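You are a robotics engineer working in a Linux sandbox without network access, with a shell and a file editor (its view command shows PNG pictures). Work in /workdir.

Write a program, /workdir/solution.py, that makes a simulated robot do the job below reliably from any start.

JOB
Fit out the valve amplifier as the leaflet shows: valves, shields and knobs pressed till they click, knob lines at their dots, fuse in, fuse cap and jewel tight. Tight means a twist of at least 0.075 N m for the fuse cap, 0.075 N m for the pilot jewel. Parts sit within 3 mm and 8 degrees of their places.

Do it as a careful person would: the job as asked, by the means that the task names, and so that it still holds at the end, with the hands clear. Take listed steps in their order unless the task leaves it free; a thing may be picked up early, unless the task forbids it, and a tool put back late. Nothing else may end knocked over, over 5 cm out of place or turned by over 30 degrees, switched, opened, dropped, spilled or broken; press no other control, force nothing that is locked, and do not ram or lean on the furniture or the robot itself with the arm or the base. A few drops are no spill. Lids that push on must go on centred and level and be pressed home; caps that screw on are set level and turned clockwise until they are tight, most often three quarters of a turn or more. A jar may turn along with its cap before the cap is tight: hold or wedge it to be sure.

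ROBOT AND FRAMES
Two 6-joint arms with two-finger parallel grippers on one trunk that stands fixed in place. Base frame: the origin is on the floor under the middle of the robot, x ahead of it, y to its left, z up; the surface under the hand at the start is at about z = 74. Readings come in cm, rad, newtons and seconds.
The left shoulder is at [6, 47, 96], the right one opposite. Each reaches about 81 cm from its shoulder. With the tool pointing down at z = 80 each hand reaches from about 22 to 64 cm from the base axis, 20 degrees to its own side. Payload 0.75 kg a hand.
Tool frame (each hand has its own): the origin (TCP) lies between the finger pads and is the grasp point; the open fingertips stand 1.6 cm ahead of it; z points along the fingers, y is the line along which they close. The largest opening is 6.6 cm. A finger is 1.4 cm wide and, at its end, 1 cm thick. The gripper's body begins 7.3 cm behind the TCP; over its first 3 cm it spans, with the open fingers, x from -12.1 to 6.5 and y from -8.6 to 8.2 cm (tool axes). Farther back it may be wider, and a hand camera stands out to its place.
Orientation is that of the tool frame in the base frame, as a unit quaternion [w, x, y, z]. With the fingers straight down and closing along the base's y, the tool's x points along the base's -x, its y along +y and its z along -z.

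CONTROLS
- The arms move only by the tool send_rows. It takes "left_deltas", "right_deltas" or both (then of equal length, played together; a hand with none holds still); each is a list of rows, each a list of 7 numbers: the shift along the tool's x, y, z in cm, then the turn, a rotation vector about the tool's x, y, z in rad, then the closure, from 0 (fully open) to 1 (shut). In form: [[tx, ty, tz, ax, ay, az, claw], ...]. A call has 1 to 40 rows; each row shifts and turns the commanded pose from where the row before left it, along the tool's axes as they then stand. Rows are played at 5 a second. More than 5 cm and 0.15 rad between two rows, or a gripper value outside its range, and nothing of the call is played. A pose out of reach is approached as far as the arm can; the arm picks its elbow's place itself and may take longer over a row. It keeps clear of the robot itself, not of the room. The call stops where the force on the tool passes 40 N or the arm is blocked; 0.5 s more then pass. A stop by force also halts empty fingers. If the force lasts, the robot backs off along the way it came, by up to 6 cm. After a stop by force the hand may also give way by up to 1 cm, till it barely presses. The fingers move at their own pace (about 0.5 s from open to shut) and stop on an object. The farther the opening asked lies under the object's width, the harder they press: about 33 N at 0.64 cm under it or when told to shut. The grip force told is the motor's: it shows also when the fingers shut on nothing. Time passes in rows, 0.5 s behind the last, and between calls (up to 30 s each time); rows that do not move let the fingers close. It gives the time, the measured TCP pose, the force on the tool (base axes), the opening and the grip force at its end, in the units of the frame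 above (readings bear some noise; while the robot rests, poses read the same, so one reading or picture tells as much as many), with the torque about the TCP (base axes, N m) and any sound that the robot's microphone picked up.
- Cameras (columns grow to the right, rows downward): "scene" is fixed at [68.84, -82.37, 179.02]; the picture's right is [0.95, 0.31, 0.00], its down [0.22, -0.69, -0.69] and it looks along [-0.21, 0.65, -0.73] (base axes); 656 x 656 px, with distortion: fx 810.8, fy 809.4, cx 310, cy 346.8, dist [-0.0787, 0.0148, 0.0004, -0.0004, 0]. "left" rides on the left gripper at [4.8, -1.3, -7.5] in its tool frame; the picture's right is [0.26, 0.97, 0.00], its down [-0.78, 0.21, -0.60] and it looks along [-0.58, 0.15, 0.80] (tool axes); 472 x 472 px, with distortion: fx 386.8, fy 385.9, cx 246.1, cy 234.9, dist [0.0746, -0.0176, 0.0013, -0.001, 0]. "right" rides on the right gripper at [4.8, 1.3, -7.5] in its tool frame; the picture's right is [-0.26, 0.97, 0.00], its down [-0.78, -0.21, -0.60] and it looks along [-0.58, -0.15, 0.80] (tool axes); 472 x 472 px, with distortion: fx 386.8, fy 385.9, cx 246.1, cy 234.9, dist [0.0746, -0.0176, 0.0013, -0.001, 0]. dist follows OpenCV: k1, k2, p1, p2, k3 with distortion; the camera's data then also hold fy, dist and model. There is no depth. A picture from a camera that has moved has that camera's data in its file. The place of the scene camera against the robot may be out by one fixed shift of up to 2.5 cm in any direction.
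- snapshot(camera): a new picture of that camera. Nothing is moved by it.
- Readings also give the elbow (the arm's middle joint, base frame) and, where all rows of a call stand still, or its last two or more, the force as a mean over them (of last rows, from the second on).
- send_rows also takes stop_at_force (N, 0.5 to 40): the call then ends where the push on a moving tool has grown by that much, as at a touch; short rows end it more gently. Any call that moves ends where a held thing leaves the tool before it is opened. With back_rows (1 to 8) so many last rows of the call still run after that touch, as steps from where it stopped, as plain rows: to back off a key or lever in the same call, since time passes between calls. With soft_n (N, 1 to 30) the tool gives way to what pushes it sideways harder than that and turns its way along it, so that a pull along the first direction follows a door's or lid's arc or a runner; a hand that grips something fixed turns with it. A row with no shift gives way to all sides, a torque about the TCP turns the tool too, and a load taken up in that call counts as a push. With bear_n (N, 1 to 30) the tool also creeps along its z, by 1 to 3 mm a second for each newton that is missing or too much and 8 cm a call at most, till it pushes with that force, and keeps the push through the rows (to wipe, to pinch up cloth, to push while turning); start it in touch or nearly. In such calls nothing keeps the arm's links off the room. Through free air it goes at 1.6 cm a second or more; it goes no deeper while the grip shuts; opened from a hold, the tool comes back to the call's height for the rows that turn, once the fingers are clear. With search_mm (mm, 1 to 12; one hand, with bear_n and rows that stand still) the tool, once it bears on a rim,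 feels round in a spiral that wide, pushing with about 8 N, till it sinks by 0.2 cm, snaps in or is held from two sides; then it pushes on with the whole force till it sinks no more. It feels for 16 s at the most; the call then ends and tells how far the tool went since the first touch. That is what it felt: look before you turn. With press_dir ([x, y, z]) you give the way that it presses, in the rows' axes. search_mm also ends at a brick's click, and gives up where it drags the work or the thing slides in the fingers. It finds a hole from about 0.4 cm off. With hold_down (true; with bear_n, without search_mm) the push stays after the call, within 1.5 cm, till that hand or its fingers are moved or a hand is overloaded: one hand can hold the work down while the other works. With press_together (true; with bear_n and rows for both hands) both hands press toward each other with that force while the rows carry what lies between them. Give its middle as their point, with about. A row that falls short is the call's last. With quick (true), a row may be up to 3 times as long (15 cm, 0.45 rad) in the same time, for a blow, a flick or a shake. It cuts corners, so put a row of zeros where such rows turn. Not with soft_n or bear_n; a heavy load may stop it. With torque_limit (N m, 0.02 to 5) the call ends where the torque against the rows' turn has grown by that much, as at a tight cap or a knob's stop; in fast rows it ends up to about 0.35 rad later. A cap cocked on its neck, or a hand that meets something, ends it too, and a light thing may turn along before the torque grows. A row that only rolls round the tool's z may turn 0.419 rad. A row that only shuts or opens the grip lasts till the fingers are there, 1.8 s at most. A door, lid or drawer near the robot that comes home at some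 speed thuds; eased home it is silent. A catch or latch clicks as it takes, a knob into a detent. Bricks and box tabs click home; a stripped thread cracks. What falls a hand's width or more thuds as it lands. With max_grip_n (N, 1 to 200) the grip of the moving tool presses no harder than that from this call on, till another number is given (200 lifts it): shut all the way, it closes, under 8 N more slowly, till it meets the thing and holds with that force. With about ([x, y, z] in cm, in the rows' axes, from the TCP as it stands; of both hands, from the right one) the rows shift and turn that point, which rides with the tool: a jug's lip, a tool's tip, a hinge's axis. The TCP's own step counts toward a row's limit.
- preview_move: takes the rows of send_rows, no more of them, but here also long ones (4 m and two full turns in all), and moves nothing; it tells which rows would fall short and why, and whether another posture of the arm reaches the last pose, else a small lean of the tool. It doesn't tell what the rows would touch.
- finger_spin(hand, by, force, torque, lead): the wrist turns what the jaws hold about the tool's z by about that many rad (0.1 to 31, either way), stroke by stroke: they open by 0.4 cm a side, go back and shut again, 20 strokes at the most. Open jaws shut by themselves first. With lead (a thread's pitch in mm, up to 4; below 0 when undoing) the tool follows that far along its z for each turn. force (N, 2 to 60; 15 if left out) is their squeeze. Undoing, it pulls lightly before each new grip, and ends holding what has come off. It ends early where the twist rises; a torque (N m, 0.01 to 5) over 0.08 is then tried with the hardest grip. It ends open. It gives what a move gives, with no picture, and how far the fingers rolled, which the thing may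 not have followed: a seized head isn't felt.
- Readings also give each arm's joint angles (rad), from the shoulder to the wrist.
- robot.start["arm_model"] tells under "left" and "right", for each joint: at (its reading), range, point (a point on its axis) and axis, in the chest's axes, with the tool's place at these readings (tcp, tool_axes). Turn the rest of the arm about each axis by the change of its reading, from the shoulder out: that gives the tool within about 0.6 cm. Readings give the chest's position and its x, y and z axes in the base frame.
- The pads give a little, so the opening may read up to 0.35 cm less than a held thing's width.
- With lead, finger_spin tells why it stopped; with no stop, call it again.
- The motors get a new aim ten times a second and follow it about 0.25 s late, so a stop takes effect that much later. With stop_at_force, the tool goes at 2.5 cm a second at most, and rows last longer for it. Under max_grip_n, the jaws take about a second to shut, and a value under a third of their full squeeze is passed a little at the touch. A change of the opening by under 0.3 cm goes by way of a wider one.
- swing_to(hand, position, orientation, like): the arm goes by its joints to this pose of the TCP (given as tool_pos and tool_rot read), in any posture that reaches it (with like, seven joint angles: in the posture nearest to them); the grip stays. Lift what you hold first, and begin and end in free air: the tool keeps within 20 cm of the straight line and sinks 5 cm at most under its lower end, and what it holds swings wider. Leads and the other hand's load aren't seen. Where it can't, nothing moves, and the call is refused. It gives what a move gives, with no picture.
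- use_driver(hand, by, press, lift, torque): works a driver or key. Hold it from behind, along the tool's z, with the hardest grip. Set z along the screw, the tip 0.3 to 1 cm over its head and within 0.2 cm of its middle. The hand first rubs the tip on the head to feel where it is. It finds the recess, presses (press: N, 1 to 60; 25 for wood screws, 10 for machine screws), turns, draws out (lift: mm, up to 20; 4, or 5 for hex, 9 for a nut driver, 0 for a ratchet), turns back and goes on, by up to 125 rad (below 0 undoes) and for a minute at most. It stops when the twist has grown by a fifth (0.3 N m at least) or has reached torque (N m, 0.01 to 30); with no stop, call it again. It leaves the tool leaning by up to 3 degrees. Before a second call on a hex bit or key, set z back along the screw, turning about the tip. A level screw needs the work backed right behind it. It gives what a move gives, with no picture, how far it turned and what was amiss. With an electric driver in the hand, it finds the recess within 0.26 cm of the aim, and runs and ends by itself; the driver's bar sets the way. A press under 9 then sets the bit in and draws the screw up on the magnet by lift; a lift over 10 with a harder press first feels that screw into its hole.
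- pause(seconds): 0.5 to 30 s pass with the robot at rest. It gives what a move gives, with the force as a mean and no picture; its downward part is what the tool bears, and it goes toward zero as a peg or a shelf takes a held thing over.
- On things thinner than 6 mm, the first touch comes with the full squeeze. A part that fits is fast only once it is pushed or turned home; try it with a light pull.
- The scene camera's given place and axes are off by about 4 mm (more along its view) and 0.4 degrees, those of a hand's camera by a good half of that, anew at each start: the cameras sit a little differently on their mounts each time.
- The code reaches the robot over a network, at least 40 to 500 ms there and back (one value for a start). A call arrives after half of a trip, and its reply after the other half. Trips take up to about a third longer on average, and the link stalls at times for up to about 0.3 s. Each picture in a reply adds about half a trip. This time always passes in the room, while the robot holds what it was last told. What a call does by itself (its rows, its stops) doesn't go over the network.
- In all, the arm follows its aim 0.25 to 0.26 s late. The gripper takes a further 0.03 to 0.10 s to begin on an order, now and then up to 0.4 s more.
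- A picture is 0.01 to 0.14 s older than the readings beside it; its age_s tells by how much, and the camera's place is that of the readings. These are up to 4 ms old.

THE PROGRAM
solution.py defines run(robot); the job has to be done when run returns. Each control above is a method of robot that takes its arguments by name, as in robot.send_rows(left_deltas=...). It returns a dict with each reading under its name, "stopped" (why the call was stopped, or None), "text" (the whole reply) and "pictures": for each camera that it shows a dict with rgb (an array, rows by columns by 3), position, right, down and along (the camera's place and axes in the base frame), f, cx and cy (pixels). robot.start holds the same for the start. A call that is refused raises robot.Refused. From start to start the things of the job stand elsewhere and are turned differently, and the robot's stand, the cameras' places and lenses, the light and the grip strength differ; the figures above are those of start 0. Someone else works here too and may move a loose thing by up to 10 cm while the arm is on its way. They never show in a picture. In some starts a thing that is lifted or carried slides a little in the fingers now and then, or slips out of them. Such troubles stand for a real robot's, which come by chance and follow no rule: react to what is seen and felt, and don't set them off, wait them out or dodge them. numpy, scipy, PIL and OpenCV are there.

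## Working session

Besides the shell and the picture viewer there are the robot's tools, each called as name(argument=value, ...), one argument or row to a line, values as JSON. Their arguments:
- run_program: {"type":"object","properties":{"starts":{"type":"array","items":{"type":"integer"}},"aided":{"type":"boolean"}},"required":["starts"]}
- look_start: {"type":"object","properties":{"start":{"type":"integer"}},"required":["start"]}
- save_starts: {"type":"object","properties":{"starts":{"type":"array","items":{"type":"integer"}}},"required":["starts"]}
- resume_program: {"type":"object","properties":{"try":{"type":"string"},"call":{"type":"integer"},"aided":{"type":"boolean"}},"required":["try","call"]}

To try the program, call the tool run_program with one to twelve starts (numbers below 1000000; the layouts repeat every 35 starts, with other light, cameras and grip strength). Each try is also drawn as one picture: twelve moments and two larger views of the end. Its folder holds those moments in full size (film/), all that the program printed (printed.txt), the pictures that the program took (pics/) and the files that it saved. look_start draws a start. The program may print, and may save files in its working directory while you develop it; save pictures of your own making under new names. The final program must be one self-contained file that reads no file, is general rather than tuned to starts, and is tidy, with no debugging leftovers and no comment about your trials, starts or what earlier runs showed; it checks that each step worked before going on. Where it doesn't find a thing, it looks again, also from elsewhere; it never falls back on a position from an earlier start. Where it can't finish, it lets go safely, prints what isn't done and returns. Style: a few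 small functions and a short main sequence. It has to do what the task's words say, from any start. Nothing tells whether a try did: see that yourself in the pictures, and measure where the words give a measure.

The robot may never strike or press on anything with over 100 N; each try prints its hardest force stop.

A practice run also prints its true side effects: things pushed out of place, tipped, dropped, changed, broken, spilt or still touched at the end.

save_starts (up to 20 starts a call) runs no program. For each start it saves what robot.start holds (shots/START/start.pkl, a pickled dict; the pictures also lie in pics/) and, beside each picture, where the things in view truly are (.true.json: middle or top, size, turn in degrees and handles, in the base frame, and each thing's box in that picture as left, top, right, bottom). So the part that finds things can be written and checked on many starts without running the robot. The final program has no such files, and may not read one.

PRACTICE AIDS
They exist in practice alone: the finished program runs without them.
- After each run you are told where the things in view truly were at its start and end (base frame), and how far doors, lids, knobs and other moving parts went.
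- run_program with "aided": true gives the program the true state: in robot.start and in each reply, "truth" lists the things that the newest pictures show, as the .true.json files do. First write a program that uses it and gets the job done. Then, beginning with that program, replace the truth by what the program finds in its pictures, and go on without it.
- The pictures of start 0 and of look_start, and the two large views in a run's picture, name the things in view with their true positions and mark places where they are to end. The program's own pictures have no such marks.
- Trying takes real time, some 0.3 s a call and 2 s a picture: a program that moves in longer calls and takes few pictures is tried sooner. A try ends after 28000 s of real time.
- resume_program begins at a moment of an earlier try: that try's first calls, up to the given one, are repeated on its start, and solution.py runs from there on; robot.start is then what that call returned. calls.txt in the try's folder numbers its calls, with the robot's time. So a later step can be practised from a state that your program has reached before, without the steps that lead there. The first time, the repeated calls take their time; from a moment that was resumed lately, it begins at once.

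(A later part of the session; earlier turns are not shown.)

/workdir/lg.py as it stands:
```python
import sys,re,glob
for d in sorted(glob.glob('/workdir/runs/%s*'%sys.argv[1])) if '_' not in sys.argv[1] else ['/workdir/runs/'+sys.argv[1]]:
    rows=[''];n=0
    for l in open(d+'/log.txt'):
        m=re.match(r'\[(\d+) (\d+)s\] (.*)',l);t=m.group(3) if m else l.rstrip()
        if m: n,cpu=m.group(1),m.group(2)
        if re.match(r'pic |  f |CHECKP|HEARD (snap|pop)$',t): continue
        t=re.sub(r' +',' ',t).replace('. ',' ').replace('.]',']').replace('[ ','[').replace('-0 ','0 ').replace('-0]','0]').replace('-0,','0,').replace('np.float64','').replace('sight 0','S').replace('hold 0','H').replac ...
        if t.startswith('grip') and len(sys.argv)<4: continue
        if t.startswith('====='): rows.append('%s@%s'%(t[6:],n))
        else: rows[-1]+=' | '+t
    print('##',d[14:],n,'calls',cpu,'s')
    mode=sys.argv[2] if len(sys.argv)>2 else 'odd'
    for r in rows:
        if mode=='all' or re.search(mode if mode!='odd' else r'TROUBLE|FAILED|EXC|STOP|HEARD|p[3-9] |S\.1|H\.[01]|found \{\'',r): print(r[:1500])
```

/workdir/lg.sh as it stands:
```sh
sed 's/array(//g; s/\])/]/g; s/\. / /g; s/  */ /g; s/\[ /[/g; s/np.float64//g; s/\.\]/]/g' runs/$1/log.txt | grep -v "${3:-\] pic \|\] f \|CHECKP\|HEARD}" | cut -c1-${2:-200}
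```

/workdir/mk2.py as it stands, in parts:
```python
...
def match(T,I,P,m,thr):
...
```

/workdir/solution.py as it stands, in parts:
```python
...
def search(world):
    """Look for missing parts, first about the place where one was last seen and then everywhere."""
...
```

```bash
cd /workdir && sh lg.sh 031_start0 160 'xxxx' | head -30; ls runs/031_start0 | head -30; cat mock.py
```

```text
[3 1s] pic 0 right [41 -15 110] [0.7 0.5 1 0 1.5 0.6] 0 []
[5 2s] pic 1 right [63 -26 100] [0.4 0.8 0.8 0.2 1.4 -2.4] 18 [-0 -0.1 0 0.1 -0 0.1]
[7 3s] pic 2 right [47 -1 97] [0.9 0.7 1 -0.3 1.2 2.5] 17 [-0.1 -0.3 -0.9 0.5 -0.6 -0.6]
[9 4s] pic 3 right [51 -29 95] [0.4 0.6 1.2 0.3 1.2 -0.9] 13 [-0.4 -0.3 -0.4 0.2 0 -0.1]
[11 4s] pic 4 right [33 -19 96] [0.6 0.2 2.2 1.6 0.5 -0.7] 14 [-0 -0.2 -0.1 0.2 -0.2 -0.1]
[13 5s] pic 5 right [49 -17 101] [0.5 0.4 1.7 0.8 0.7 1.3] 15 [-0.2 -0.2 0.5 0 -0.3 0.1]
[16 5s] pic 6 left [30 4 98] [1 0.5 1.5 -0 0.6 0.7] 6 [0.2 0 -0.1 0.1 -0.2 -0.1]
[18 6s] pic 7 left [52 3 102] [0.8 0.7 1 -0.1 0.7 -2.4] 0 [-0.2 0.5 -0.4 0.3 1.7 -1.7]
[20 6s] pic 8 left [52 14 97] [0.6 0.8 0.9 0.4 1.1 -1.4] 0 []
[22 6s] pic 9 left [39 -9 100] [1 0.8 1 -0.2 0.7 2.4] 4 [0.1 -0.1 0.1 0.1 1.2 -1.3]
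[24 6s] pic 10 left [46 3 101] [0.8 0.8 0.8 -0.2 1.4 2.1] 0 []
[26 7s] pic 11 left [32 -2 101] [1 0.7 0.9 -0.1 1.5 2 ] 0 []
[28 7s] pic 12 left [49 7 102] [0.7 0.7 1 -0.1 1.1 1.8] 0 []
[30 7s] pic 13 left [23 -5 101] [1.2 0.7 0.9 -0.1 1.5 1.7] 0 []
[32 9s] pic 14 left [41 30 100] [0.3 0.4 1.6 -0 1.5 1.2] 0 []
[34 9s] pic 15 left [20 15 100] [1 0.3 1.6 -0 1.6 1.1] 0 []
[36 9s] pic 16 left [38 34 100] [0.4 0.3 1.7 -0.1 1.2 0.1] 0 []
[38 9s] pic 17 left [22 24 102] [0.9 0 2 0.1 1.1 -0.2] 0 []
[40 9s] pic 18 left [26 46 100] [0.2 -0.2 2.3 0.1 1.1 -1 ] 0 []
[42 9s] pic 19 left [31 55 97] [-0.1 -0.2 2.4 0 0.6 -1.3] 0 []
[45 10s] pic 20 right [41 -15 97] [0.7 0.8 1 0.5 1.7 -1 ] 0 []
[48 10s] pic 21 left [14 36 100] [0.9 -0.4 2.4 0.1 1.1 -0.2] 0 []
[50 10s] pic 22 left [53 39 103] [0.3 0.5 1.3 -0.3 1.3 -1.3] 0 []
[50 103s] found {'rectifier': 1, 'preamp': 1, 'shield': 3, 'cap': 1, 'jewel': 1, 'knob': 5} [('pre', 0.24), ('pow', 0.23), ('pre', 0.23), ('pow', 0.21)]
[50 103s] CHECKPOINT s
[50 103s] ===== 0 rectifier
[54 103s] pic 23 left [42 28 101] [0.6 0.4 1.5 0.1 1.3 -1.1] 0 []
[57 103s] pic 24 right [46 -20 106] [0.6 0.6 0.9 0.1 1.6 -0.1] 16 [-0.3 0.1 0.4 -0.3 -0.2 0.3]
[60 104s] pic 25 left [29 31 103] [0.5 0.1 1.9 -0 1.3 0.2] 0 []
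[62 104s] pic 26 left [51 13 100] [0.6 0.8 0.8 -0.1 1.5 1.6] 0 []
calls.txt
film
film.png
log.txt
pics
pics.pk
printed.txt
s.ck
s0.ck
s1.ck
s10.ck
s11.ck
s12.ck
s13.ck
s14.ck
s15.ck
s16.ck
s2.ck
s3.ck
s4.ck
s5.ck
s6.ck
s7.ck
s8.ck
s9.ck
solution.py
start.pkl
truth.pkl
"""Kinematic stand-in for the robot: catches crashes before a real run."""
import pickle,sys,os,numpy as np
os.makedirs('/tmp/mock',exist_ok=True);src=open('/workdir/solution.py').read();os.chdir('/tmp/mock');os.system('rm -f pics.pk')
G={};exec(compile(src,'solution.py','exec'),G);globals().update({k:v for k,v in G.items() if k[0]!='_'})
import glob,json
class Mock:
    class Refused(Exception): pass
    def __init__(s,n):
        s.start=pickle.load(open(f'/workdir/shots/{n}/start.pkl','rb'));s.T={h:read_pose(s.start,h) for h in SIDE};s.o={h:6.6 for h in SIDE}
        s.start['truth']=sum([json.load(open(f))['things'] for f in glob.glob(f'/workdir/shots/{n}/pics/*.true.json')],[])
        s.m={h:inv(s.T[h])@camera_pose(s.start['pictures'][h]) for h in SIDE};s.n=0
    def reply(s):
        r=dict(s.start,stopped=None)
        for h in SIDE: r[h+'_tool_pos']=s.T[h][:3,3];r[h+'_tool_rot']=np.roll(Rotation.from_matrix(s.T[h][:3,:3]).as_quat(),1);r[h+'_opening']=s.o[h]
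        return r
    def send_rows(s,**k):
        w=G['W'].world;out={};T0=dict(s.T)
        for h in SIDE:
            for r in k.get(h+'_deltas',[]):
                assert norm(r[:3])<=5 and norm(r[3:6])<=.15,r
                s.T[h]=s.T[h]@step(r[:6]);s.o[h]=6.6*(1-r[6]);a=w.arms[h]
                if r[6]==1:
                    p=a.part or min((p for p in w.parts if p.pose is not None),key=lambda p:norm(p.middle-s.T[h][:3,3]));s.o[h]=p.shape.thickness-.1
        f=sys._getframe()
        while f and f.f_code.co_name!='lower': f=f.f_back
        if f and f.f_locals['height']()<.3 and f.f_locals['strength']>3: out['heard']='snap'
        if f and f.f_locals['height']()<0: s.T=T0
        if k.get('torque_limit'):
            s.n+=1
            if s.n%8>4: out['stopped']='the torque'
        return dict(s.reply(),**out)
    def snapshot(s,camera):
        C=s.T[camera]@s.m[camera];return dict(s.reply(),pictures={camera:dict(s.start['pictures'][camera],position=C[:3,3],right=C[:3,0],down=C[:3,1],along=C[:3,2])})
if __name__=='__main__':
    run=glob.glob(f'/workdir/runs/02[23]_start{sys.argv[1]}')[0];m=Mock(int(sys.argv[1]));ch=[t for t in m.start['truth'] if 'chassis' in t['name']][0]
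    *P,rack,leaf=pickle.load(open(run+'/found.pkl','rb'))
    G['find_board']=lambda *a:(1,np.r_[ch['centre'][:2],ch['yaw']*DEG]);G['Rig'].learn=lambda *a:5
    def ff(w,v): w.rack,w.leaflet=rack,leaf
    def fp(w,*a):
        if not w.parts: w.parts=[G['Part'](*p) for p in P]
        for p in w.parts: p.score=1
    G['find_furniture'],G['find_parts']=ff,fp;G['fit']=lambda s,pose,*a,**k:(pose,.6);G['paint']=lambda *a:0;G['knob_line']=lambda *a:(np.random.choice([0,0,1.5]),1)
    tc=G['thread_caught'];G['thread_caught']=lambda *a:tc(*a) or True
    G['Arm'].LAG*=0;G['Arm'].LAG_PLAY*=0
    G['run'](m);print(open('log.txt').read())
```

```bash
cd /workdir && python lg.py 031_start1 all | cut -c1-1200; sh lg.sh 031_start1 140 'xxxx' | sed -n '1,200p' | grep -n "===== 2" 
```

```text
## 031_start1 291 calls 63 s
 | found {} [('pre', 0.34), ('kno', 0.33), ('kno', 0.35), ('shi', 0.28)]
0 rectifier@56 | 6.4 l30/7.3>r15/6.0 | S.40 [3 0 0] e1,1,0 t0/0 | H.34 [-1 0 -1] e0,-1,2 t1/0 | 3.3 r15/6.0 | S.37 [0 2 0] e0,1,0 t0/0 | H.36 [1 -1 -1] e0,1,-1 t1/1 | p0 -0.03 snap
1 power@116 | 6.3 l0/5.2>r30/4.3 | S.38 [0 0 1] e2,1,1 t0/0 | H.33 [2 0 0] e1,1,1 t0/1 | 3.8 r30/4.3 | S.39 [-3 0 1] e-1,0,1 t0/0 | H.45 [0 0 0] e0,1,1 t1/0 | p0 0.18 snap
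85:[179 61s] ===== 2 power
```

```bash
cd /workdir && sh lg.sh 031_start1 170 'xxxx' | sed -n '60,160p'
```

```text
[134 59s] pic 29 left [29 14 90] [0.9 0.5 1.7 0.1 1 -0.1] 0 []
[134 60s] hold 0.33 [2 0 -0] e1,1,1 t0/1
[137 60s] f 0.0 [0.1 -2.3 5.8] F [0 -2 3] 
[138 60s] f 0.0 [0.4 -1.5 4.7] F [1 -2 4] 
[139 60s] f 0.0 [0.1 0.4 3 ] F [2 -3 3] 
[140 60s] f 0.0 [0.6 -0.3 2.7] F [0 -1 4] 
[141 60s] f 3.0 [0.6 0.7 1.2] F [1 -3 9] 
[142 60s] f 3.0 [0.7 0.6 1.2] F [-3 4 9] 
[145 60s] route 3.8 r30/4.3
[150 60s] pic 30 right [26 3 88] [1.2 0.7 1.3 -0.1 0.6 0.2] 0 []
[150 60s] sight 0.39 [-3 0 1] e-1,-0,1 t0/0
[155 60s] grip 2.79 32.9 [-0 -0 -0]
[161 60s] pic 31 right [58 -27 91] [0.3 0.8 1 0.5 1 -1.1] 0 []
[161 61s] hold 0.45 [0 -0 -0] e-0,1,1 t1/0
[169 61s] f 0.0 [1.3 1.2 16.6] F [3 1 4] 
[170 61s] f 0.0 [-0.7 -0.9 12.1] F [4 1 4] 
[171 61s] f 0.0 [-0.9 0.1 10.2] F [6 2 5] 
[172 61s] f 0.0 [-0.7 0.2 9.5] F [6 1 6] 
[173 61s] f 3.0 [-1 -0 8.6] F [-3 0 5] 
[174 61s] f 6.0 [-1.3 -0.8 6.9] F [-2 3 9] 
[175 61s] f 6.0 [-1.3 -0.8 6.7] F [7 6 11] 
[176 61s] HEARD snap
[176 61s] f 9.0 [-2.2 -3.7 1.9] F [-10 1 10] snap
[177 61s] peck 0 0.18 snap
[179 61s] CHECKPOINT s1
[179 61s] ===== 2 power
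[181 61s] route 4.5 r38/6.1
[185 61s] pic 32 right [41 0 89] [0.9 0.9 1.1 -0.1 0.6 0.3] 0 []
[185 62s] sight 0.39 [-2 -1 -2] e-1,0,-1 t0/0
[188 62s] grip 2.8 33.5 [0 0 -0]
[194 62s] pic 33 right [61 -31 92] [0.2 0.9 0.9 0.6 1.1 -1.2] 0 []
[194 62s] hold 0.36 [-1 1 0] e-1,1,-0 t1/0
[202 62s] f 0.0 [1 0.1 15.2] F [-5 -1 1] 
[203 62s] f 3.0 [-1.5 -3.7 10.7] F [-2 0 5] 
[204 62s] f 3.0 [-1.2 -3.6 10.6] F [9 2 11] 
[205 62s] f 6.0 [-1.2 -3.7 10.4] F [-5 -0 12] 
[206 62s] f 9.0 [-1.1 -3.8 10.1] F [-4 4 15] 
[207 62s] f 12.0 [-1.4 -4.1 9.9] F [17 10 21] 
[208 62s] f 15.0 [-1.9 -5.8 9.5] F [16 11 24] 
[209 62s] f 18.0 [-2.4 -9.6 9.4] F [1 8 28] 
[210 62s] f 21.0 [-2.6 -16 7.4] F [4 8 33] 
[211 62s] f 21.0 [-2.4 -16.4 7.4] F [15 10 36] 
[212 62s] STOP stopped in row 2 (right hand): the force on the tool passed its limit at 40 N (the readings are from after the stop); the commanded pose is now the measure
[212 62s] f 24.0 [-2.7 -18 7.4] F [-16 -3 -2] 
[213 62s] peck 0 0.45 
[219 62s] f 0.0 [-0.9 0.8 9.9] F [-20 -4 0] 
[220 62s] f 0.0 [-0.6 0.3 6.8] F [-3 -2 3] 
[221 62s] f 0.0 [-0.2 0.3 5.6] F [-7 -2 4] 
[222 62s] f 0.0 [1 0.9 5.7] F [5 0 6] 
[223 62s] f 3.0 [1.4 0.7 5.4] F [4 1 10] 
[224 62s] f 6.0 [1 -2.2 5.1] F [11 4 14] 
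[225 62s] f 9.0 [1.5 -6.6 4.6] F [-7 1 17] 
[226 62s] f 12.0 [1 -7.7 4.3] F [5 4 23] 
[227 62s] f 15.0 [0.1 -13 2.6] F [1 2 27] 
[228 62s] f 15.0 [0 -13.6 2.5] F [-1 2 28] 
[229 62s] f 18.0 [-1.2 -21.9 -2.5] F [1 1 32] 
[230 62s] f 18.0 [-2.9 -30 -7.4] F [-6 -5 33] 
[231 62s] f 18.0 [-4.3 -36.9 -12.6] F [-14 -8 34] 
[232 62s] STOP stopped in row 2 (right hand): the force on the tool passed its limit at 47 N (the readings are from after the stop); the commanded pose is now the measure
[232 62s] f 18.0 [-4.7 -37.1 -12.2] F [-9 -1 3] 
[233 62s] peck 1 -1.26 
[239 62s] f 0.0 [1.1 0.5 15.9] F [5 2 3] 
[240 62s] f 0.0 [0.4 0.1 13.8] F [6 1 4] 
[241 62s] f 0.0 [-0.5 -0.9 11 ] F [7 1 3] 
[242 62s] f 0.0 [-1.6 -1.5 6.9] F [3 1 3] 
[243 62s] f 0.0 [-0.6 -1.3 6.4] F [5 1 4] 
[244 62s] f 3.0 [-1.3 -7.8 -0.1] F [1 1 3] 
[245 62s] f 3.0 [-2.6 -8.9 -7.1] F [4 0 4] 
[246 62s] f 3.0 [-2.4 -9.1 -13.6] F [1 0 4] 
[247 62s] f 3.0 [-0.5 -8.1 -16.3] F [2 -1 6] 
[248 62s] f 3.0 [0.2 -7.3 -16.5] F [3 -0 7] 
[249 62s] f 6.0 [0.7 -8.2 -17.4] F [14 3 13] 
[250 62s] f 9.0 [-0.6 -17.5 -23.1] F [8 1 14] 
[251 62s] f 9.0 [0.1 -17.2 -23.6] F [-0 -1 17] 
[252 62s] f 12.0 [-5.4 -19.9 -40.1] F [-4 1 10] 
[253 62s] f 12.0 [-3.9 -19.7 -41 ] F [-2 -2 27] 
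[254 62s] f 15.0 [-3.3 -20.1 -41.3] F [-17 -2 29] 
[255 62s] f 18.0 [-2.2 -23.1 -41.9] F [-16 -1 31] 
[256 62s] f 21.0 [-1.2 -25.4 -42.8] F [5 4 36] 
[257 62s] f 21.0 [-1.3 -25.5 -42.9] F [0 2 37] 
[258 62s] STOP stopped in row 2 (right hand): the force on the tool passed its limit at 47 N (the readings are from after the stop); the commanded pose is now the measure
[258 62s] f 24.0 [-1.6 -27.9 -42.4] F [-12 -2 4] 
[259 62s] peck 2 -4.35 
[264 62s] pic 34 right [61 -31 92] [0.2 0.9 0.9 0.7 1.1 -1.2] 0 []
[264 62s] hold 0.09 [-2 -0 -1] None
[272 62s] f 0.0 [0.9 -0.8 16.5] F [6 1 3] 
[273 62s] f 0.0 [-0.6 -0.8 13.1] F [-21 -4 -0] 
[274 62s] f 0.0 [1.1 -1 9.9] F [6 0 3] 
[275 62s] f 0.0 [1.4 -0.8 8.8] F [-1 -1 4] 
[276 62s] f 0.0 [0.2 -0.9 6 ] F [-2 -1 3] 
[277 62s] f 0.0 [0.4 -0.5 5 ] F [3 -0 4] 
[278 63s] f 3.0 [-2.8 -8 -6.3] F [-19 -3 -1] 
[279 63s] f 3.0 [-1.6 -7.6 -14.6] F [4 -0 3] 
[280 63s] f 3.0 [-1.1 -7.4 -22.4] F [3 0 5] 
[281 63s] f 3.0 [-1.4 -7.6 -30.9] F [5 0 4] 
[282 63s] f 3.0 [-0.6 -6.8 -35.7] F [3 0 7] 
[283 63s] f 3.0 [1.6 -5.8 -36 ] F [7 -1 12] 
[284 63s] f 6.0 [2.1 -7 -36.6] F [9 0 15] 
[285 63s] f 9.0 [2.6 -9.2 -37.3] F [2 1 18] 
[286 63s] f 12.0 [3.7 -11.7 -37.8] F [-5 2 19] 
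[287 63s] f 15.0 [4.3 -13.9 -38.5] F [-8 4 22] 
```

```bash
cd /workdir && sed -n '195,230p' runs/031_start1/calls.txt | cut -c1-260; tail -30 runs/031_start1/printed.txt | cut -c1-300
```

```text
195 388.3 s send_rows
196 389.2 s send_rows
197 390.2 s send_rows
198 391.4 s send_rows
199 392.5 s send_rows
200 393.5 s send_rows
201 394.6 s send_rows
202 395.5 s send_rows
203 396.5 s send_rows
204 397.4 s send_rows
205 398.4 s send_rows
206 399.4 s send_rows
207 400.3 s send_rows
208 401.3 s send_rows
209 402.3 s send_rows
210 403.2 s send_rows
211 404.2 s send_rows
212 405.1 s send_rows
213 406.0 s send_rows
214 407.6 s send_rows
215 409.3 s send_rows
216 410.3 s send_rows
217 411.4 s send_rows
218 412.4 s send_rows
219 413.4 s send_rows
220 414.3 s send_rows
221 415.3 s send_rows
222 416.3 s send_rows
223 417.2 s send_rows
224 418.2 s send_rows
225 419.1 s send_rows
226 420.1 s send_rows
227 421.1 s send_rows
228 422.0 s send_rows
229 423.0 s send_rows
230 424.0 s send_rows
```

```bash
cd /workdir && cat > lf.py <<'EOF'
import sys,re
for run in sys.argv[1].split(','):
    print('##',run);cur=[];head='';kind=''
    for l in open(f'/workdir/runs/{run}/log.txt'):
        m=re.match(r'\[(\d+) (\d+)s\] (.*)',l)
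        if not m: continue
        t=m.group(3)
        if t.startswith('====='): kind=t[6:]
        if t.startswith('pic'): q=re.findall(r'\[([^\]]*)\]',t)[1].split();pic='j4=%s L%s'%(q[3],re.findall(r'\] (\d+) \[',t)[0])
        if t.startswith('route'): rt=t.split('>')[-1].split()[-1]
        if t.strip().startswith('f '):
            v=re.findall(r'-?\d+\.?\d*',t);cur.append('%d:%.0f,%.0f,%.1f'%tuple(map(float,v[:4]))+('*' if 'snap' in t else ''))
        elif cur and not t.startswith(('HEARD','STOP')):
            if (t.startswith('peck') or 'snap' in ''.join(cur) or '*' in cur[-1] or t.startswith('pull')) and (len(sys.argv)<3 or re.search(sys.argv[2],kind)): print(kind,m.group(1),rt,pic,' '.join(cur).replace('-0,','0,'))
            cur=[]
EOF
python lf.py 024_start1,024_start34 | cut -c1-260; sed -n '/def lower/,/return/p' runs/024_start1/solution.py
```

```text
## 024_start1
0 rectifier 101 2 j4=0.1 L0 0:0,1,9.8 0:-1,1,6.3 0:-1,1,6.3 3:0,1,5.4 6:-1,1,4.6 9:-1,1,4.2 12:-2,0,1.2*
1 power 156 2 j4=0.5 L0 0:0,0,13.0 3:-1,0,10.4 3:-1,1,9.4 6:-1,1,7.7 6:-1,1,7.1 9:-2,0,6.2 12:-2,-2,2.2*
2 power 187 2 j4=0.7 L0 0:2,1,21.9 3:-2,-5,15.6 3:-1,-6,11.4 3:1,-4,11.0 6:0,-4,10.9 9:0,-4,10.8
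2 power 197 2 j4=0.7 L0 0:0,0,17.1 3:-1,-5,11.4 3:0,-4,11.3 6:1,-4,11.0
2 power 208 2 j4=0.7 L0 0:1,1,18.4 3:-1,-6,11.6 3:0,-6,11.2 6:0,-6,10.9 9:0,-6,10.6 12:0,-7,10.6
2 power 225 2 j4=0.7 L0 0:1,0,19.0 3:0,-7,14.3 3:0,-7,11.3 3:1,-6,11.1 6:2,-5,11.0
2 power 237 2 j4=0.7 L0 0:0,0,15.3 3:0,-4,10.9 3:0,-3,10.5 6:-1,-3,6.3 6:-1,-3,5.2 6:-1,-3,4.9 9:-1,-5,0.8*
3 preamp 268 2 j4=0.1 L0 0:1,0,9.7 3:-1,0,8.0 3:-1,0,7.1 6:-1,0,5.9 6:-1,0,5.7 9:-1,0,4.8 12:-1,0,2.2*
4 preamp 300 2 j4=0. L2 0:0,0,9.0 0:0,0,8.3 3:0,0,7.1 3:0,0,6.9 6:0,0,4.8 6:0,0,3.4 6:0,0,2.9 9:0,0,2.0*
5 preamp 333 2 j4=0.1 L0 0:0,0,12.2 3:-1,0,9.2 3:0,0,7.1 3:0,0,6.7 6:-1,0,5.8 9:-1,0,3.7 9:-2,0,3.2 12:-2,0,0.5*
6 shield 364 2 j4=0.7 L0 0:0,0,12.0 0:-1,1,8.1 0:-1,1,5.1 0:-1,1,2.8 0:-1,1,1.6 0:0,1,1.5 3:0,0,0.5*
7 shield 393 2 j4=0.1 L0 0:-1,1,9.5 0:-1,1,9.4 3:0,1,8.7 6:0,1,8.7
7 shield 404 2 j4=0.1 L0 0:-1,0,11.0 0:-1,0,9.1 0:-1,0,9.1 3:0,0,9.0 6:0,0,8.9
7 shield 414 2 j4=0.1 L0 0:-1,0,9.5 0:0,0,9.0 3:0,0,8.9 6:0,0,8.9
7 shield 430 2 j4=0.1 L0 0:0,1,11.7 3:-1,0,6.4 3:-1,0,3.0 3:-1,0,0.7*
8 shield 459 2 j4=-0. L0 0:0,1,10.3 3:0,1,8.9 3:1,1,8.5 6:1,1,8.5
8 shield 471 2 j4=-0. L0 0:1,1,12.6 3:-1,0,8.6 3:-2,0,6.4 3:-2,0,3.8 3:-1,0,1.6 3:-1,0,0.4*
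9 fuse 500 2 j4=0. L3 0:1,1,19.7 0:1,1,19.4 3:0,0,17.5 3:0,0,17.4
9 fuse 509 2 j4=0. L3 0:2,1,19.7 3:0,0,17.4 3:0,0,17.3
9 fuse 519 2 j4=0. L3 0:0,0,20.4 0:0,0,20.3 3:0,0,17.5 3:0,0,17.4
9 fuse 535 2 j4=0. L3 0:0,1,20.8 3:-1,0,17.6 3:0,0,17.5
9 fuse 544 2 j4=0. L3 0:1,1,22.6 3:-1,0,18.6 3:-1,0,17.7
9 fuse 552 2 j4=0. L3 0:0,1,17.9 3:1,1,17.9
9 fuse 568 2 j4=0. L2 0:0,1,20.6 3:0,-1,18.0 3:0,0,17.7
9 fuse 580 2 j4=0. L2 0:-1,1,20.3 0:-1,1,19.6 3:-1,1,17.6 3:-2,-1,14.4 3:-2,-1,11.7 3:-2,-1,10.9
12 knob 610 2 j4=0. L3 0:0,1,13.8 3:-1,0,10.1 3:-1,0,8.6 3:-1,0,6.1 3:-1,0,3.0 3:0,0,1.2 3:0,0,-0.2*
13 knob 642 2 j4=0. L4 0:1,2,13.2 3:0,1,10.8 3:0,1,9.3 3:0,0,8.3 6:0,0,5.0 6:0,0,2.4 6:0,0,-0.7*
14 knob 671 2 j4=0. L0 0:0,1,11.1 3:-1,0,5.6 3:-1,0,2.9 3:0,0,2.0*
15 knob 701 2 j4=0. L3 0:1,2,13.1 0:1,1,11.7 0:1,1,11.5 3:1,1,11.3 6:1,1,11.3
15 knob 711 2 j4=0. L3 0:1,1,12.7 3:-1,0,8.5 3:-1,0,3.7 3:0,0,2.2*
## 024_start34
0 rectifier 95 2 j4=0.1 L5 0:0,1,16.4 3:-1,1,12.8 3:-1,1,11.4 3:-1,1,11.1 6:-1,1,9.4 6:-1,1,6.8 6:-1,1,6.7 9:-2,1,6.4 12:-3,4,2.3*
1 power 150 2 j4=0.8 L0 0:-2,2,13.6 3:0,-1,10.6 3:0,-1,9.9 6:0,-1,8.0 6:0,-1,7.7 9:0,-2,6.5 9:0,-2,6.1 12:-1,-3,3.1*
2 power 206 2 j4=0.5 L6 0:-1,1,13.5 3:0,1,11.6 3:0,1,10.5 3:0,1,9.8 6:-1,-1,8.3 6:-1,-1,8.1 9:-1,-2,7.1 12:-2,-4,3.7*
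3 preamp 264 2 j4=-0. L0 0:1,1,8.1 0:1,1,6.4 0:1,1,6.1 3:1,1,6.1 6:1,1,6.0 9:1,1,5.8 12:1,0,5.1 15:0,0,3.4 15:0,0,0.7*
4 preamp 294 2 j4=0.6 L6 0:-1,0,9.0 0:-2,0,6.8 0:-1,1,6.2 3:0,1,4.3 3:0,1,4.0 6:0,1,1.6 6:0,1,1.0*
5 preamp 323 2 j4=0.5 L0 0:-1,1,7.9 0:-1,1,7.8 3:0,0,7.0 6:0,0,6.7
5 preamp 334 2 j4=0.5 L0 0:-1,1,10.5 0:-2,0,7.7 0:-1,0,7.3 3:-1,0,7.1 6:0,0,7.0
5 preamp 345 2 j4=0.5 L0 0:0,0,9.3 0:0,0,9.3 3:0,0,8.7 6:0,0,7.5 6:0,0,7.2
5 preamp 363 2 j4=0.4 L0 0:0,1,11.0 0:0,2,10.9 3:-1,0,7.8 3:0,0,7.5 6:0,0,7.3
5 preamp 376 2 j4=0.4 L0 0:0,1,10.6 3:-1,-1,7.0 3:-1,-1,6.9 6:0,-1,6.0 9:-1,-2,4.7 9:-1,-2,4.5 12:-2,-3,1.9*
6 shield 429 2 j4=-0. L0 0:1,2,11.4 3:-1,0,8.0 3:0,0,4.8 3:0,0,2.6 3:0,0,0.9 3:0,0,0.1*
7 shield 482 2 j4=0.1 L0 0:-1,0,7.0 0:-1,0,5.0 0:-1,0,2.8 0:0,0,1.6 0:0,0,1.4 3:0,0,0.7*
8 shield 534 2 j4=-0. L0 0:-2,1,8.6 0:-1,1,8.4 3:-1,0,4.1 3:-1,0,0.5*
9 fuse 570 4 j4=-0.2 L4 0:1,-1,19.6 0:0,0,14.3 0:0,0,11.8 0:0,0,8.9 0:0,0,6.4 0:0,-1,5.0 0:0,0,2.5 0:0,0,-0.7 0:0,0,-1.9 0:1,-1,-2.0 3:1,-1,-2.1
12 knob 600 2 j4=-0.1 L3 0:0,-1,9.8 0:0,0,7.1 0:0,0,4.2 0:0,0,1.0 0:0,0,-0.2*
14 knob 637 2 j4=0.1 L4 0:-1,0,10.7 0:-1,0,10.0 3:-1,-1,9.3 6:-1,0,5.8 6:0,0,4.6 6:0,0,3.3 6:0,0,1.4 6:0,0,0.5*
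15 knob 662 2 j4=-0.1 L3 0:1,-1,10.2 0:1,0,8.7 0:0,0,3.7 0:0,0,-0.2*
def lower(arm, tool, rim, strength):
    """Feel the way down to a pose, harder once past a rim that high above it; gives the height left."""
    lag, force = np.where(np.arange(6) == 1, arm.lag[1], 0.5 * (arm.aim - arm.q)), 0.0

    def height():
        return (arm.pose @ PAD - tool @ PAD)[2, 3]
```

```bash
cd /workdir && python lf.py 031_start34 | cut -c1-200 | awk 'NR<=62'; python lg.py 031_start34 all | cut -c1-700 | head -12
```

```text
## 031_start34
0 rectifier 93 l45/7.3 j4=0.1 L0 0:0,-1,10.6 0:0,-1,10.6 3:0,-1,10.3 6:-2,1,10.6 9:-2,1,10.4 12:-4,3,10.3
0 rectifier 107 l45/7.3 j4=0.1 L0 0:-2,1,20.0 0:0,1,7.3 0:2,0,4.7 0:2,0,4.7 3:2,0,4.2 6:1,1,3.6 9:-1,3,1.7 9:-2,3,-0.2*
1 power 167 r-52/5.2 j4=0.8 L2 0:0,1,14.6 0:0,1,12.7 0:-1,2,11.3 0:-1,2,10.0 0:-1,1,9.2 3:0,-1,6.6 3:0,-1,6.5 6:-1,-1,5.1 6:-1,-1,4.8 9:-1,-2,3.6 9:-1,-2,3.4 12:-1,-4,0.4*
2 power 226 r-45/6.1 j4=0.5 L5 0:-1,1,14.4 0:-1,1,13.5 3:0,1,11.3 3:0,1,11.2 6:-1,0,8.3 6:0,0,8.2 9:-2,-2,4.0*
3 preamp 281 r22/3.0 j4=-0. L0 0:0,0,9.2 0:0,0,9.2 3:1,0,7.6 3:0,0,7.3 6:1,0,6.4
3 preamp 292 r22/3.0 j4=-0. L0 0:0,-1,7.2 3:-1,-1,5.6 3:-1,-2,4.5 3:-1,-2,4.1 6:-1,-2,1.9*
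4 preamp 324 r-38/3.9 j4=0.6 L8 0:0,1,11.5 3:-1,-2,7.2 3:-1,-2,7.0 6:-1,-2,5.8 6:-1,-2,5.6 9:-1,-4,2.1*
5 preamp 356 r52/3.9 j4=0.9 L0 0:0,1,11.8 0:0,0,9.7 0:0,0,9.2 3:0,0,7.1 3:0,0,6.9 6:-1,-1,3.6 6:0,-1,2.4*
6 shield 412 r22/3.4 j4=-0. L0 0:0,1,11.1 3:0,0,9.6 3:0,0,9.6 6:0,1,9.5
6 shield 421 r22/3.4 j4=-0. L0 0:0,0,12.0 3:0,0,9.5 3:0,0,9.5 6:0,0,9.3
6 shield 430 r22/3.4 j4=-0. L0 0:0,1,11.2 3:-1,1,9.8 3:0,1,9.6 6:0,1,9.4
6 shield 446 r22/3.4 j4=-0. L0 0:0,0,12.6 0:0,0,11.7 3:-1,0,8.2 3:-1,-1,8.1 6:-1,-1,8.1
6 shield 456 r22/3.4 j4=-0. L0 0:0,1,10.3 0:0,1,8.6 0:0,1,8.5 3:0,0,8.5 6:-1,0,8.4
6 shield 467 r22/3.4 j4=-0. L0 0:0,1,11.0 3:-1,0,7.0 3:-1,0,4.1 3:-1,0,1.6 3:0,0,0.4*
7 shield 522 r30/3.4 j4=0.1 L0 0:0,1,9.1 0:-1,1,9.0 3:-1,1,8.9 6:-1,0,8.8
7 shield 530 r30/3.4 j4=0.1 L0 0:0,0,9.3 0:0,0,9.2 3:0,1,8.6 6:0,0,8.6
7 shield 540 r30/3.4 j4=0.1 L0 0:0,2,11.7 3:-1,0,8.9 3:-1,0,8.9 6:-1,0,8.7
7 shield 556 r30/3.4 j4=0.1 L0 0:-1,2,9.5 0:-1,2,8.9 3:0,1,9.0 6:0,1,8.9
7 shield 567 r30/3.4 j4=0.1 L0 0:-1,0,10.7 0:-1,0,8.9 0:-1,0,8.8 3:0,0,8.8 6:0,0,8.7
7 shield 577 r30/3.4 j4=0.1 L0 0:0,1,12.1 3:-1,1,8.0 3:-1,1,4.0 3:-1,0,1.3*
8 shield 633 r30/3.4 j4=-0. L0 0:0,1,12.7 3:-2,0,9.4 3:-1,0,8.6 6:-1,0,8.6
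8 shield 641 r30/3.4 j4=-0. L0 0:0,1,12.3 3:-1,0,9.0 3:-1,0,8.9 6:-1,0,8.9
8 shield 652 r30/3.4 j4=-0. L0 0:1,2,14.0 3:-1,0,11.0 3:-1,0,9.3 3:-1,0,8.9 6:0,0,8.4
8 shield 668 r30/3.4 j4=-0. L0 0:0,2,12.5 3:-1,1,8.6 3:-1,1,8.5 6:-1,1,8.3
8 shield 678 r30/3.4 j4=-0. L0 0:0,1,12.6 3:-1,0,8.6 3:0,0,8.7 6:0,0,8.7
8 shield 688 r30/3.4 j4=-0. L0 0:1,2,12.6 3:-1,0,8.5 3:-2,0,8.4 6:-2,0,8.4
8 shield 704 r30/3.4 j4=-0.1 L0 0:0,0,10.8 3:0,0,8.9 3:0,0,9.0 6:0,0,8.9
8 shield 714 r30/3.4 j4=-0.1 L0 0:1,1,13.5 3:0,1,12.8 6:0,0,11.6 6:0,0,11.0
8 shield 723 r30/3.4 j4=-0.1 L0 0:0,0,11.2 3:-1,0,9.1 3:-1,0,9.1 6:0,0,8.8
8 shield 740 r30/3.4 j4=-0. L0 0:-1,1,10.7 0:-1,0,9.1 0:-1,1,9.1 3:-1,0,8.9 6:-1,0,8.8
8 shield 750 r30/3.4 j4=-0. L0 0:0,1,9.1 0:0,1,9.0 3:1,1,8.7 6:0,1,8.8
8 shield 760 r30/3.4 j4=-0. L0 0:0,1,12.5 3:0,0,9.6 3:0,0,8.8 6:0,0,8.8
8 shield 802 r30/3.4 j4=-0. L0 0:-2,1,11.3 3:-2,0,8.8 3:-2,0,8.7 6:-1,0,8.6
8 shield 812 r30/3.4 j4=-0. L0 0:1,1,13.7 3:-2,0,9.4 3:-2,0,8.9 6:-2,0,8.7
8 shield 824 r30/3.4 j4=-0. L0 0:0,0,12.1 3:0,0,10.7 3:0,0,9.2 3:1,1,8.6 6:-1,0,6.2 6:-1,-1,5.6 9:-2,-1,1.4*
9 fuse 855 l22/2.6 j4=-0.3 L3 0:0,-1,27.3 3:-3,0,22.1 3:-1,-1,19.1 3:-1,-1,19.1
9 fuse 869 l22/2.6 j4=-0.3 L3 0:0,1,14.4 0:0,1,10.7 0:-1,1,6.1 0:0,0,4.8 0:0,1,1.2 0:0,1,-2.7 0:0,0,-3.2 3:0,0,-3.3
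10 cap 899 r38/1.2 j4=0.5 L0 0:1,1,9.4 3:2,1,9.2
10 cap 908 r38/1.2 j4=0.5 L0 0:1,1,13.9 3:1,-2,9.7 3:1,-1,9.4
10 cap 918 r38/1.2 j4=0.5 L0 0:-1,1,10.8 0:0,1,9.6 0:1,1,9.5 3:1,1,9.4
10 cap 933 r38/1.2 j4=0.6 L0 0:-1,1,10.1 0:-1,1,8.0 0:-1,1,7.9 3:0,2,7.7
10 cap 943 r38/1.2 j4=0.6 L0 0:-1,0,9.6 0:0,0,8.0 0:0,0,7.8 3:0,0,7.8
10 cap 953 r38/1.2 j4=0.6 L0 0:0,0,9.5 0:0,1,9.7 3:0,0,7.6 3:0,0,7.6
10 cap 970 r38/1.2 j4=0.6 L0 0:1,2,14.7 3:0,-2,9.6 3:0,-2,8.0 3:0,-2,8.0
10 cap 979 r38/1.2 j4=0.6 L0 0:1,2,12.2 3:-1,0,8.5 3:-1,0,8.1
10 cap 989 r38/1.2 j4=0.6 L0 0:-1,0,10.9 0:-2,0,8.8 0:-1,1,8.0 3:-1,1,7.9
10 cap 1006 r38/1.2 j4=0.6 L0 0:-1,1,9.6 0:0,1,9.6 3:0,0,7.4 3:0,0,7.5
10 cap 1015 r38/1.2 j4=0.6 L0 0:0,1,13.0 3:-2,-1,7.9 3:-2,-1,7.4
10 cap 1024 r38/1.2 j4=0.6 L0 0:0,0,9.1 0:1,1,10.1 3:0,-1,7.5 3:0,-1,7.5
10 cap 1066 r30/1.2 j4=0.3 L0 0:0,0,11.1 3:0,-1,7.1 3:-1,-1,7.1
10 cap 1077 r30/1.2 j4=0.3 L0 0:0,2,13.2 3:0,-2,8.7 3:0,-1,6.0 3:0,-1,4.4 3:0,-1,4.4
11 jewel 1400 r15/0.9 j4=0.1 L2 0:0,1,9.3 0:0,1,7.9 0:1,0,6.9 0:0,0,6.6 3:0,-1,4.4 3:0,-1,4.3
12 knob 1958 r22/1.1 j4=0. L0 0:-1,-1,10.2 0:0,0,10.2 3:0,0,10.2 6:0,0,10.1
12 knob 1968 r22/1.1 j4=0. L0 0:-2,0,10.4 0:-2,0,10.3 3:-1,0,10.0 6:-1,0,9.9
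12 knob 1977 r22/1.1 j4=0. L0 0:-1,1,12.1 3:-1,0,10.2 3:-1,0,10.1 6:0,0,10.0
12 knob 1994 r22/1.1 j4=0. L0 0:-1,0,10.8 0:-1,-1,10.3 3:-1,-1,10.1 6:-1,-1,10.2
12 knob 2002 r22/1.1 j4=0. L0 0:0,-1,10.3 0:0,-1,10.2 3:0,0,10.1 6:0,0,10.1
12 knob 2013 r22/1.1 j4=0. L0 0:0,0,12.7 0:0,0,11.8 3:0,-1,10.1 3:0,-1,10.0 6:-1,-1,9.9
12 knob 2027 r22/1.1 j4=0. L0 0:-1,0,10.4 0:0,0,10.4 3:0,0,10.1 6:0,0,10.0
12 knob 2037 r22/1.1 j4=0. L0 0:-1,0,10.5 0:1,1,10.4 3:2,1,10.2 6:1,1,10.1
12 knob 2047 r22/1.1 j4=0. L0 0:-2,-1,9.9 0:-1,-1,9.8 3:-1,0,9.9 6:-1,-1,9.9
## 031_start34 2707 calls 158 s
 | found {} [('kno', 0.3), ('pre', 0.29), ('pre', 0.27), ('pre', 0.25)]
0 rectifier@63 | 5.3 l45/7.3 | S.41 [-1 1 1] e-1,0,1 t0/0 | H.34 [5 1 -6] e0,2,0 t6/2 | p0 1.12  | p1 0.02 snap
1 power@109 | 10.5 l68/6.1L>r-52/5.2 | S.34 [0 0 2] e0,-1,1 t90/92 | H.28 [0 1 -1] e0,1,0 t90/92 | 5.8 r-52/5.2 | S.41 [0 -5 0] e3,0,-1 t90/92 | H.29 [2 0 -1] e1,1,0 t2/2 | p0 0.01 snap
2 power@169 | 10.4 l38/6.1>r-45/6.1 | S.47 [-2 -1 1] e-2,0,3 t0/0 | H.30 [-1 -1 2] e-2,0,1 t2/2 | 6.1 r-45/6.1 | S.36 [5 -4 -1] e4,-1,0 t0/0 | S.39 [0 0 1] e3,-1,1 t0/0 | H.30 [-1 2 2] e-1,0,2 t2/1 | p0 0.33 snap
3 preamp@228 | 6.1 l0/3.9>r22/3.0 | S.27 [-1 0 -1] e1,-1,0 t0/0 | H.31 [-1 3 0] e0,1,2 t1/2 | 3.4 r22/3.0 | S.47 [2 2 0] e2,1,1 t0/0 | H.46 [1 2 1] e0,0,1 t1/1 | p0 0.62  | p1 0.16 snap
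4 preamp@294 | 4.8 r-38/3.9 | S.48 [3 3 0] e2,1,1 t0/0 | H.20 [2 2 -3] e1,1,1 t3/0 | p0 0.19 snap
5 preamp@326 | 6.6 r52/3.9 | S.47 [1 1 0] e3,0,0 t0/0 | H.40 [-2 1 2] e-1,0,1 t1/0 | p0 0.20 snap
6 shield@358 | 7.1 l52/5.3 | 6.2 l0/4.4>r22/3.4 | S.20 [-1 2 -1] e0,0,0 t0/0 | H.25 [-4 1 4] e-1,2,-1 t4/1 | 3.6 r22/3.4 | S.37 [1 1 1] e4,-1,1 t0/0 | H.31 [1 1 0] e0,0,2 t0/0 | p0 0.97  | p1 0.99  | p2 1.01  | H.33 [0 -1 2] e1,-1,1 t2/1 | p3 0.83  | p4 0.84  | p5 0.06 snap
7 shield@469 | 6.5 l0/4.4>r30/3.4 | S.30 [-1 2 0] e0,0,1 t0/0 | H.30 [-1 1 0] e-2,1,1 t1/1 | 3.8 r30/3.4 | S.34 [-1 2 -1] e2,0,-1 t0/0 | H.38 [0 1 1] e0,0,1 t2/1 | p0 0.89  | p1 0.86  | p2 0.90  | H.37 [0 0 0] e0,0,1 t0/1 | p3 0.96  | p4 0.89  | p5 0.09 snap
8 shield@579 | 6.5 l0/4.4>r30/3.4 | S.25 [-1 2 1] e-1,1,1 t0/0 | H.28 [0 1 1] e-2,1,2 t2/2 | 3.9 r30/3.4 | S.34 [2 1 0] e5,-1,0 t0/0 | H.41 [3 0 1] e0,0,2 t1/1 | p0 0.88  | p1 0.92  | p2 0.88  | H.42 [0 0 0] e0,0,1 t1/2 | p3 0.87  | p4 0.88  | p5 0.85  | H.43 [0 0 0] e0,0,1 t0/1 | p6 0.91  | p7 1.10  | p8 0.88  | H.42 [0 0 0] e0,0,1 t0/1 | p9 0.92  | p10 0.89  | p11 0.89  | TROUBLE the shield did not go in | H.39 [-1 0 1] e0,0,0 t1/1 | 3.9 r30/3.4 | S.31 [-2 0 -1] e0,1,-1 t0/0 | H.40 [-2 2 2] e1,0,1 t2/1 | p0 1.04  | p1 0.88  | p2 0.12 snap
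9 fuse@826 | 4.8 l22/2.6 | S.35 [0 1 0] e0,1,0 t0/0 | H.47 [1 1 -2] e1,-1,1 t1/1 | p0 2.20  | p1 -0.11 
```

```bash
cd /workdir && python lg.py 031_start34 all | cut -c1-1400 | sed -n '13,15p'; ls runs | tail -12; for r in runs/02[5-9]* runs/030*; do echo $r; grep -v "\] pic \|\]   f \|CHECKP" $r/log.txt | tail -4 | cut -c1-330; done
```

```text
10 cap@871 | 5.1 r38/1.2 | S.47 [-1 0 1] | H.39 [0 0 2] | p0 1.00  | p1 1.04  | p2 0.95  | H.41 [2 -2 -1] | p3 0.78  | p4 0.88  | p5 0.78  | H.43 [0 0 0] | p6 0.80  | p7 0.82  | p8 0.91  | H.42 [1 -1 -1] | p9 0.75  | p10 0.76  | p11 0.81  | TROUBLE the cap did not go in | H.58 [0 0 2] | 4.3 r30/1.2 | S.54 [1 1 -3] | H.43 [-1 3 3] | p0 0.72  | p1 0.44  | pull 0.01 | twists 59 60 60 60 60 60 60 60 60 60 60 60 60 60 60 60 59 3! 59 58 59 17! 58 58 58 59 59 58 58 59 59 59 58 58 59 59 5! 58 59 59 | TROUBLE the cap does not get tight | twists 4! 6! 59 10! 11! 9!
11 jewel@1372 | 4.9 r15/0.9 | S.30 [0 1 0] | H.30 [1 1 -1] | p0 0.43  | pull -0.02 | twists 59 59 60 59 59 59 59 59 60 60 60 60 59 59 2! 59 59 58 58 59 59 59 58 58 58 59 58 59 59 59 59 58 58 59 58 58 58 58 58 59 | TROUBLE the jewel does not get tight | STOP stopped in row 6 (right hand): the force on the tool passed its limit at 40 N (the readings are from after the stop) | STOP stopped in row 15 (right hand): the held thing left the tool | STOP stopped in row 13 (right hand): the held thing left the tool | STOP stopped in row 2 (right hand): the held thing left the tool | TROUBLE the fingers missed the jewel | STOP stopped in row 9 (right hand): the held thing left the tool | TROUBLE the fingers missed the jewel | TROUBLE the fingers missed the jewel | TROUBLE the fingers missed the jewel | FAILED
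12 knob@1924 | 4.9 r22/1.1 | S.38 [1 1 0] e2,0,1 t0/0 | H.45 [3 0 1] e1,-1,1 t1/1 | line -123.0 0.33 | H.45 [0 0 -1] e-1,2,0 t1/2 | p0 1.01  | p1 0.99  | p2 1.01  | H.42 [0 0 0] e0,2,0 t0/2 | p3 1.02  | p4 1.01  | p5 1.00  | H.41 [0 0 0] e0,2,0 t0/3 | p6 0.98  | p7 1.02  | p8 1.00  | H.40 [0 0 0] e0,2,0 t0/2 | p9 1.05  | p10 1.04  | p11 1.04  | TROUBLE the knob did not go in | H.38 [0 0 0] e0,2,0 t0/3 | 4.4 r15/1.1 | S.26 [0 1 0] e2,1,1 t0/0 | H.44 [1 0 2] e1,0,1 t1/1 | line -108.0 0.85 | H.42 [0 0 0] e0,1,0 t1/2 | p0 1.03  | p1 1.01  | p2 1.01  | H.42 [0 0 0] e0,2,0 t0/3 | p3 0.98  | p4 0.97  | p5 0.97  | H.42 [0 0 0] e-1,2,0 t0/3 | p6 0.97  | p7 0.98  | p8 1.01  | H.42 [0 0 0] e0,1,1 t0/2 | p9 0.99  | p10 0.99  | p11 0.96  | TROUBLE the knob did not go in | H.37 [0 0 0] e0,2,0 t0/1 | 3.8 r8/1.1 | S.37 [2 2 -1] e3,1,0 t0/0 | H.38 [0 1 0] e1,-1,1 t1/1 | line 13.0 0.98 | H.31 [0 0 0] e1,0,1 t0/1 | p0 0.98  | p1 0.98  | p2 1.00  | H.30 [0 0 0] e2,0,1 t0/1 | p3 0.98  | p4 0.97  | p5 0.97  | H.31 [0 0 0] e0,0,1 t0/3 | p6 0.97  | p7 1.01  | p8 0.93  | H.32 [0 0 0] e1,0,1 t0/6 | p9 0.92  | p10 0.89  | p11 0.91  | TROUBLE the knob did not go in | H.34 [0 0 0] e1,-1,0 t1/5 | 3.9 r8/1.1 | S.38 [0 0 -1] e2,1,0 t0/0 | H.34 [-2 1 0] e1,0,1 t0/0 | line -87.0 0.97 | H.30 [0 0 0] e1,1,0 t1/0 | p0 0.98  | p1 0.96  | p2 0.96  | H.33 [0 0 0] e1,1,0 t0/2 | p3 0.98  | p4 0.94  | p5 0.87  | H.30 [0
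024_start1
024_start34
025_start1
026_start1
027_start1
028_start1
029_start1
030_start1
031_start0
031_start1
031_start34
mock_1
runs/025_start1
runs/026_start1
[271 8s] STOP stopped in row 5 (right hand): the torque grew by the amount asked; the commanded pose is now the measured one
[271 8s] 30 [-1.2 -2.   1.5] lag [0. 0. 0. 0. 0. 0.] q6 0.32 T -0.11 F 1.7 2.0
[272 8s] {'name': 'pointer knob', 'centre': [47.8, -22.9, 80.7], 'size': [2.2, 2.2, 1.7], 'yaw': -91.0, 'tilt': 1, 'foot_top_z': [79.8, 81.5]}
[275 8s] {'name': 'pointer knob', 'centre': [47.8, -22.9, 80.7], 'size': [2.2, 2.2, 1.7], 'yaw': -91.0, 'tilt': 0, 'foot_top_z': [79.8, 81.5]}
runs/027_start1
  File "solution.py", line 1058, in best_yaw
    raise Trouble(f'the hand finds no room at the {part.kind}')
<run_path>.Trouble: the hand finds no room at the jewel

runs/028_start1
[32 3s] pull 0.01 [10.7, 11.2, -16.1]
[33 3s] back -0.0
[34 3s] [ 1.  1. -1. -2.  1. 18.] q6 3.057 T 0.04
[35 3s] [ 3.  1. -3. -9.  3. 38.] q6 3.058 T 0.05
runs/029_start1
[277 8s] 1117:7/0.18 1157:-1/0.09 1195:0/-0.01 1235:9/-0.07 1276:0/0.02 1317:-1/0.11 [ 7.4 -9.6  4.4] 0.01
[285 8s] STOP stopped in row 7 (right hand): the held thing left the tool; the commanded pose is now the measured one
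[287 8s] 1357:17/0.28 1397:10/0.12 1436:24/0.17 1475:15/0.26 1504:0/-0.05 1544:0/0.09 1557:1/0.12 [ 7.2 -9.4  6. ] 0.0
[296 8s] 1598:3/0.01 1637:13/0.13 1676:12/0.15 1715:18/0.25 1755:7/0.17 1794:13/0.24 [-1.4  0.7  4.4] 1.92
runs/030_start1
[130 5s] HEARD snap
[145 6s] 135:11/-0.09 151:0/-0.08 166:-1/-0.07 181:7/-0.03 196:8/0.02 211:-1/-0.07 226:6/-0.02 241:6/0.01 257:5/-0.04 271:4/-0.02 286:1/-0.05 301:-1/-0.01 316:-2/-0.15 331:3/-0.13 346:5/-0.12 359:0/-0.10 [1.2 0.2 0.5] 2.01 -109.0
[165 6s] 374:9/-0.13 390:6/0.01 405:5/0.00 420:1/-0.02 435:3/-0.03 451:5/0.00 466:0/0.04 481:8/-0.04 496:2/-0.10 511:-2/-0.05 525:1/-0.04 540:0/-0.14 555:0/-0.11 570:2/-0.11 585:-2/-0.12 599:-1/-0.11 [ 1.3 -0.1  1.7] 2.0 115.0
[172 6s] 115.0grep: runs/025_start1/log.txt: No such file or directory
```

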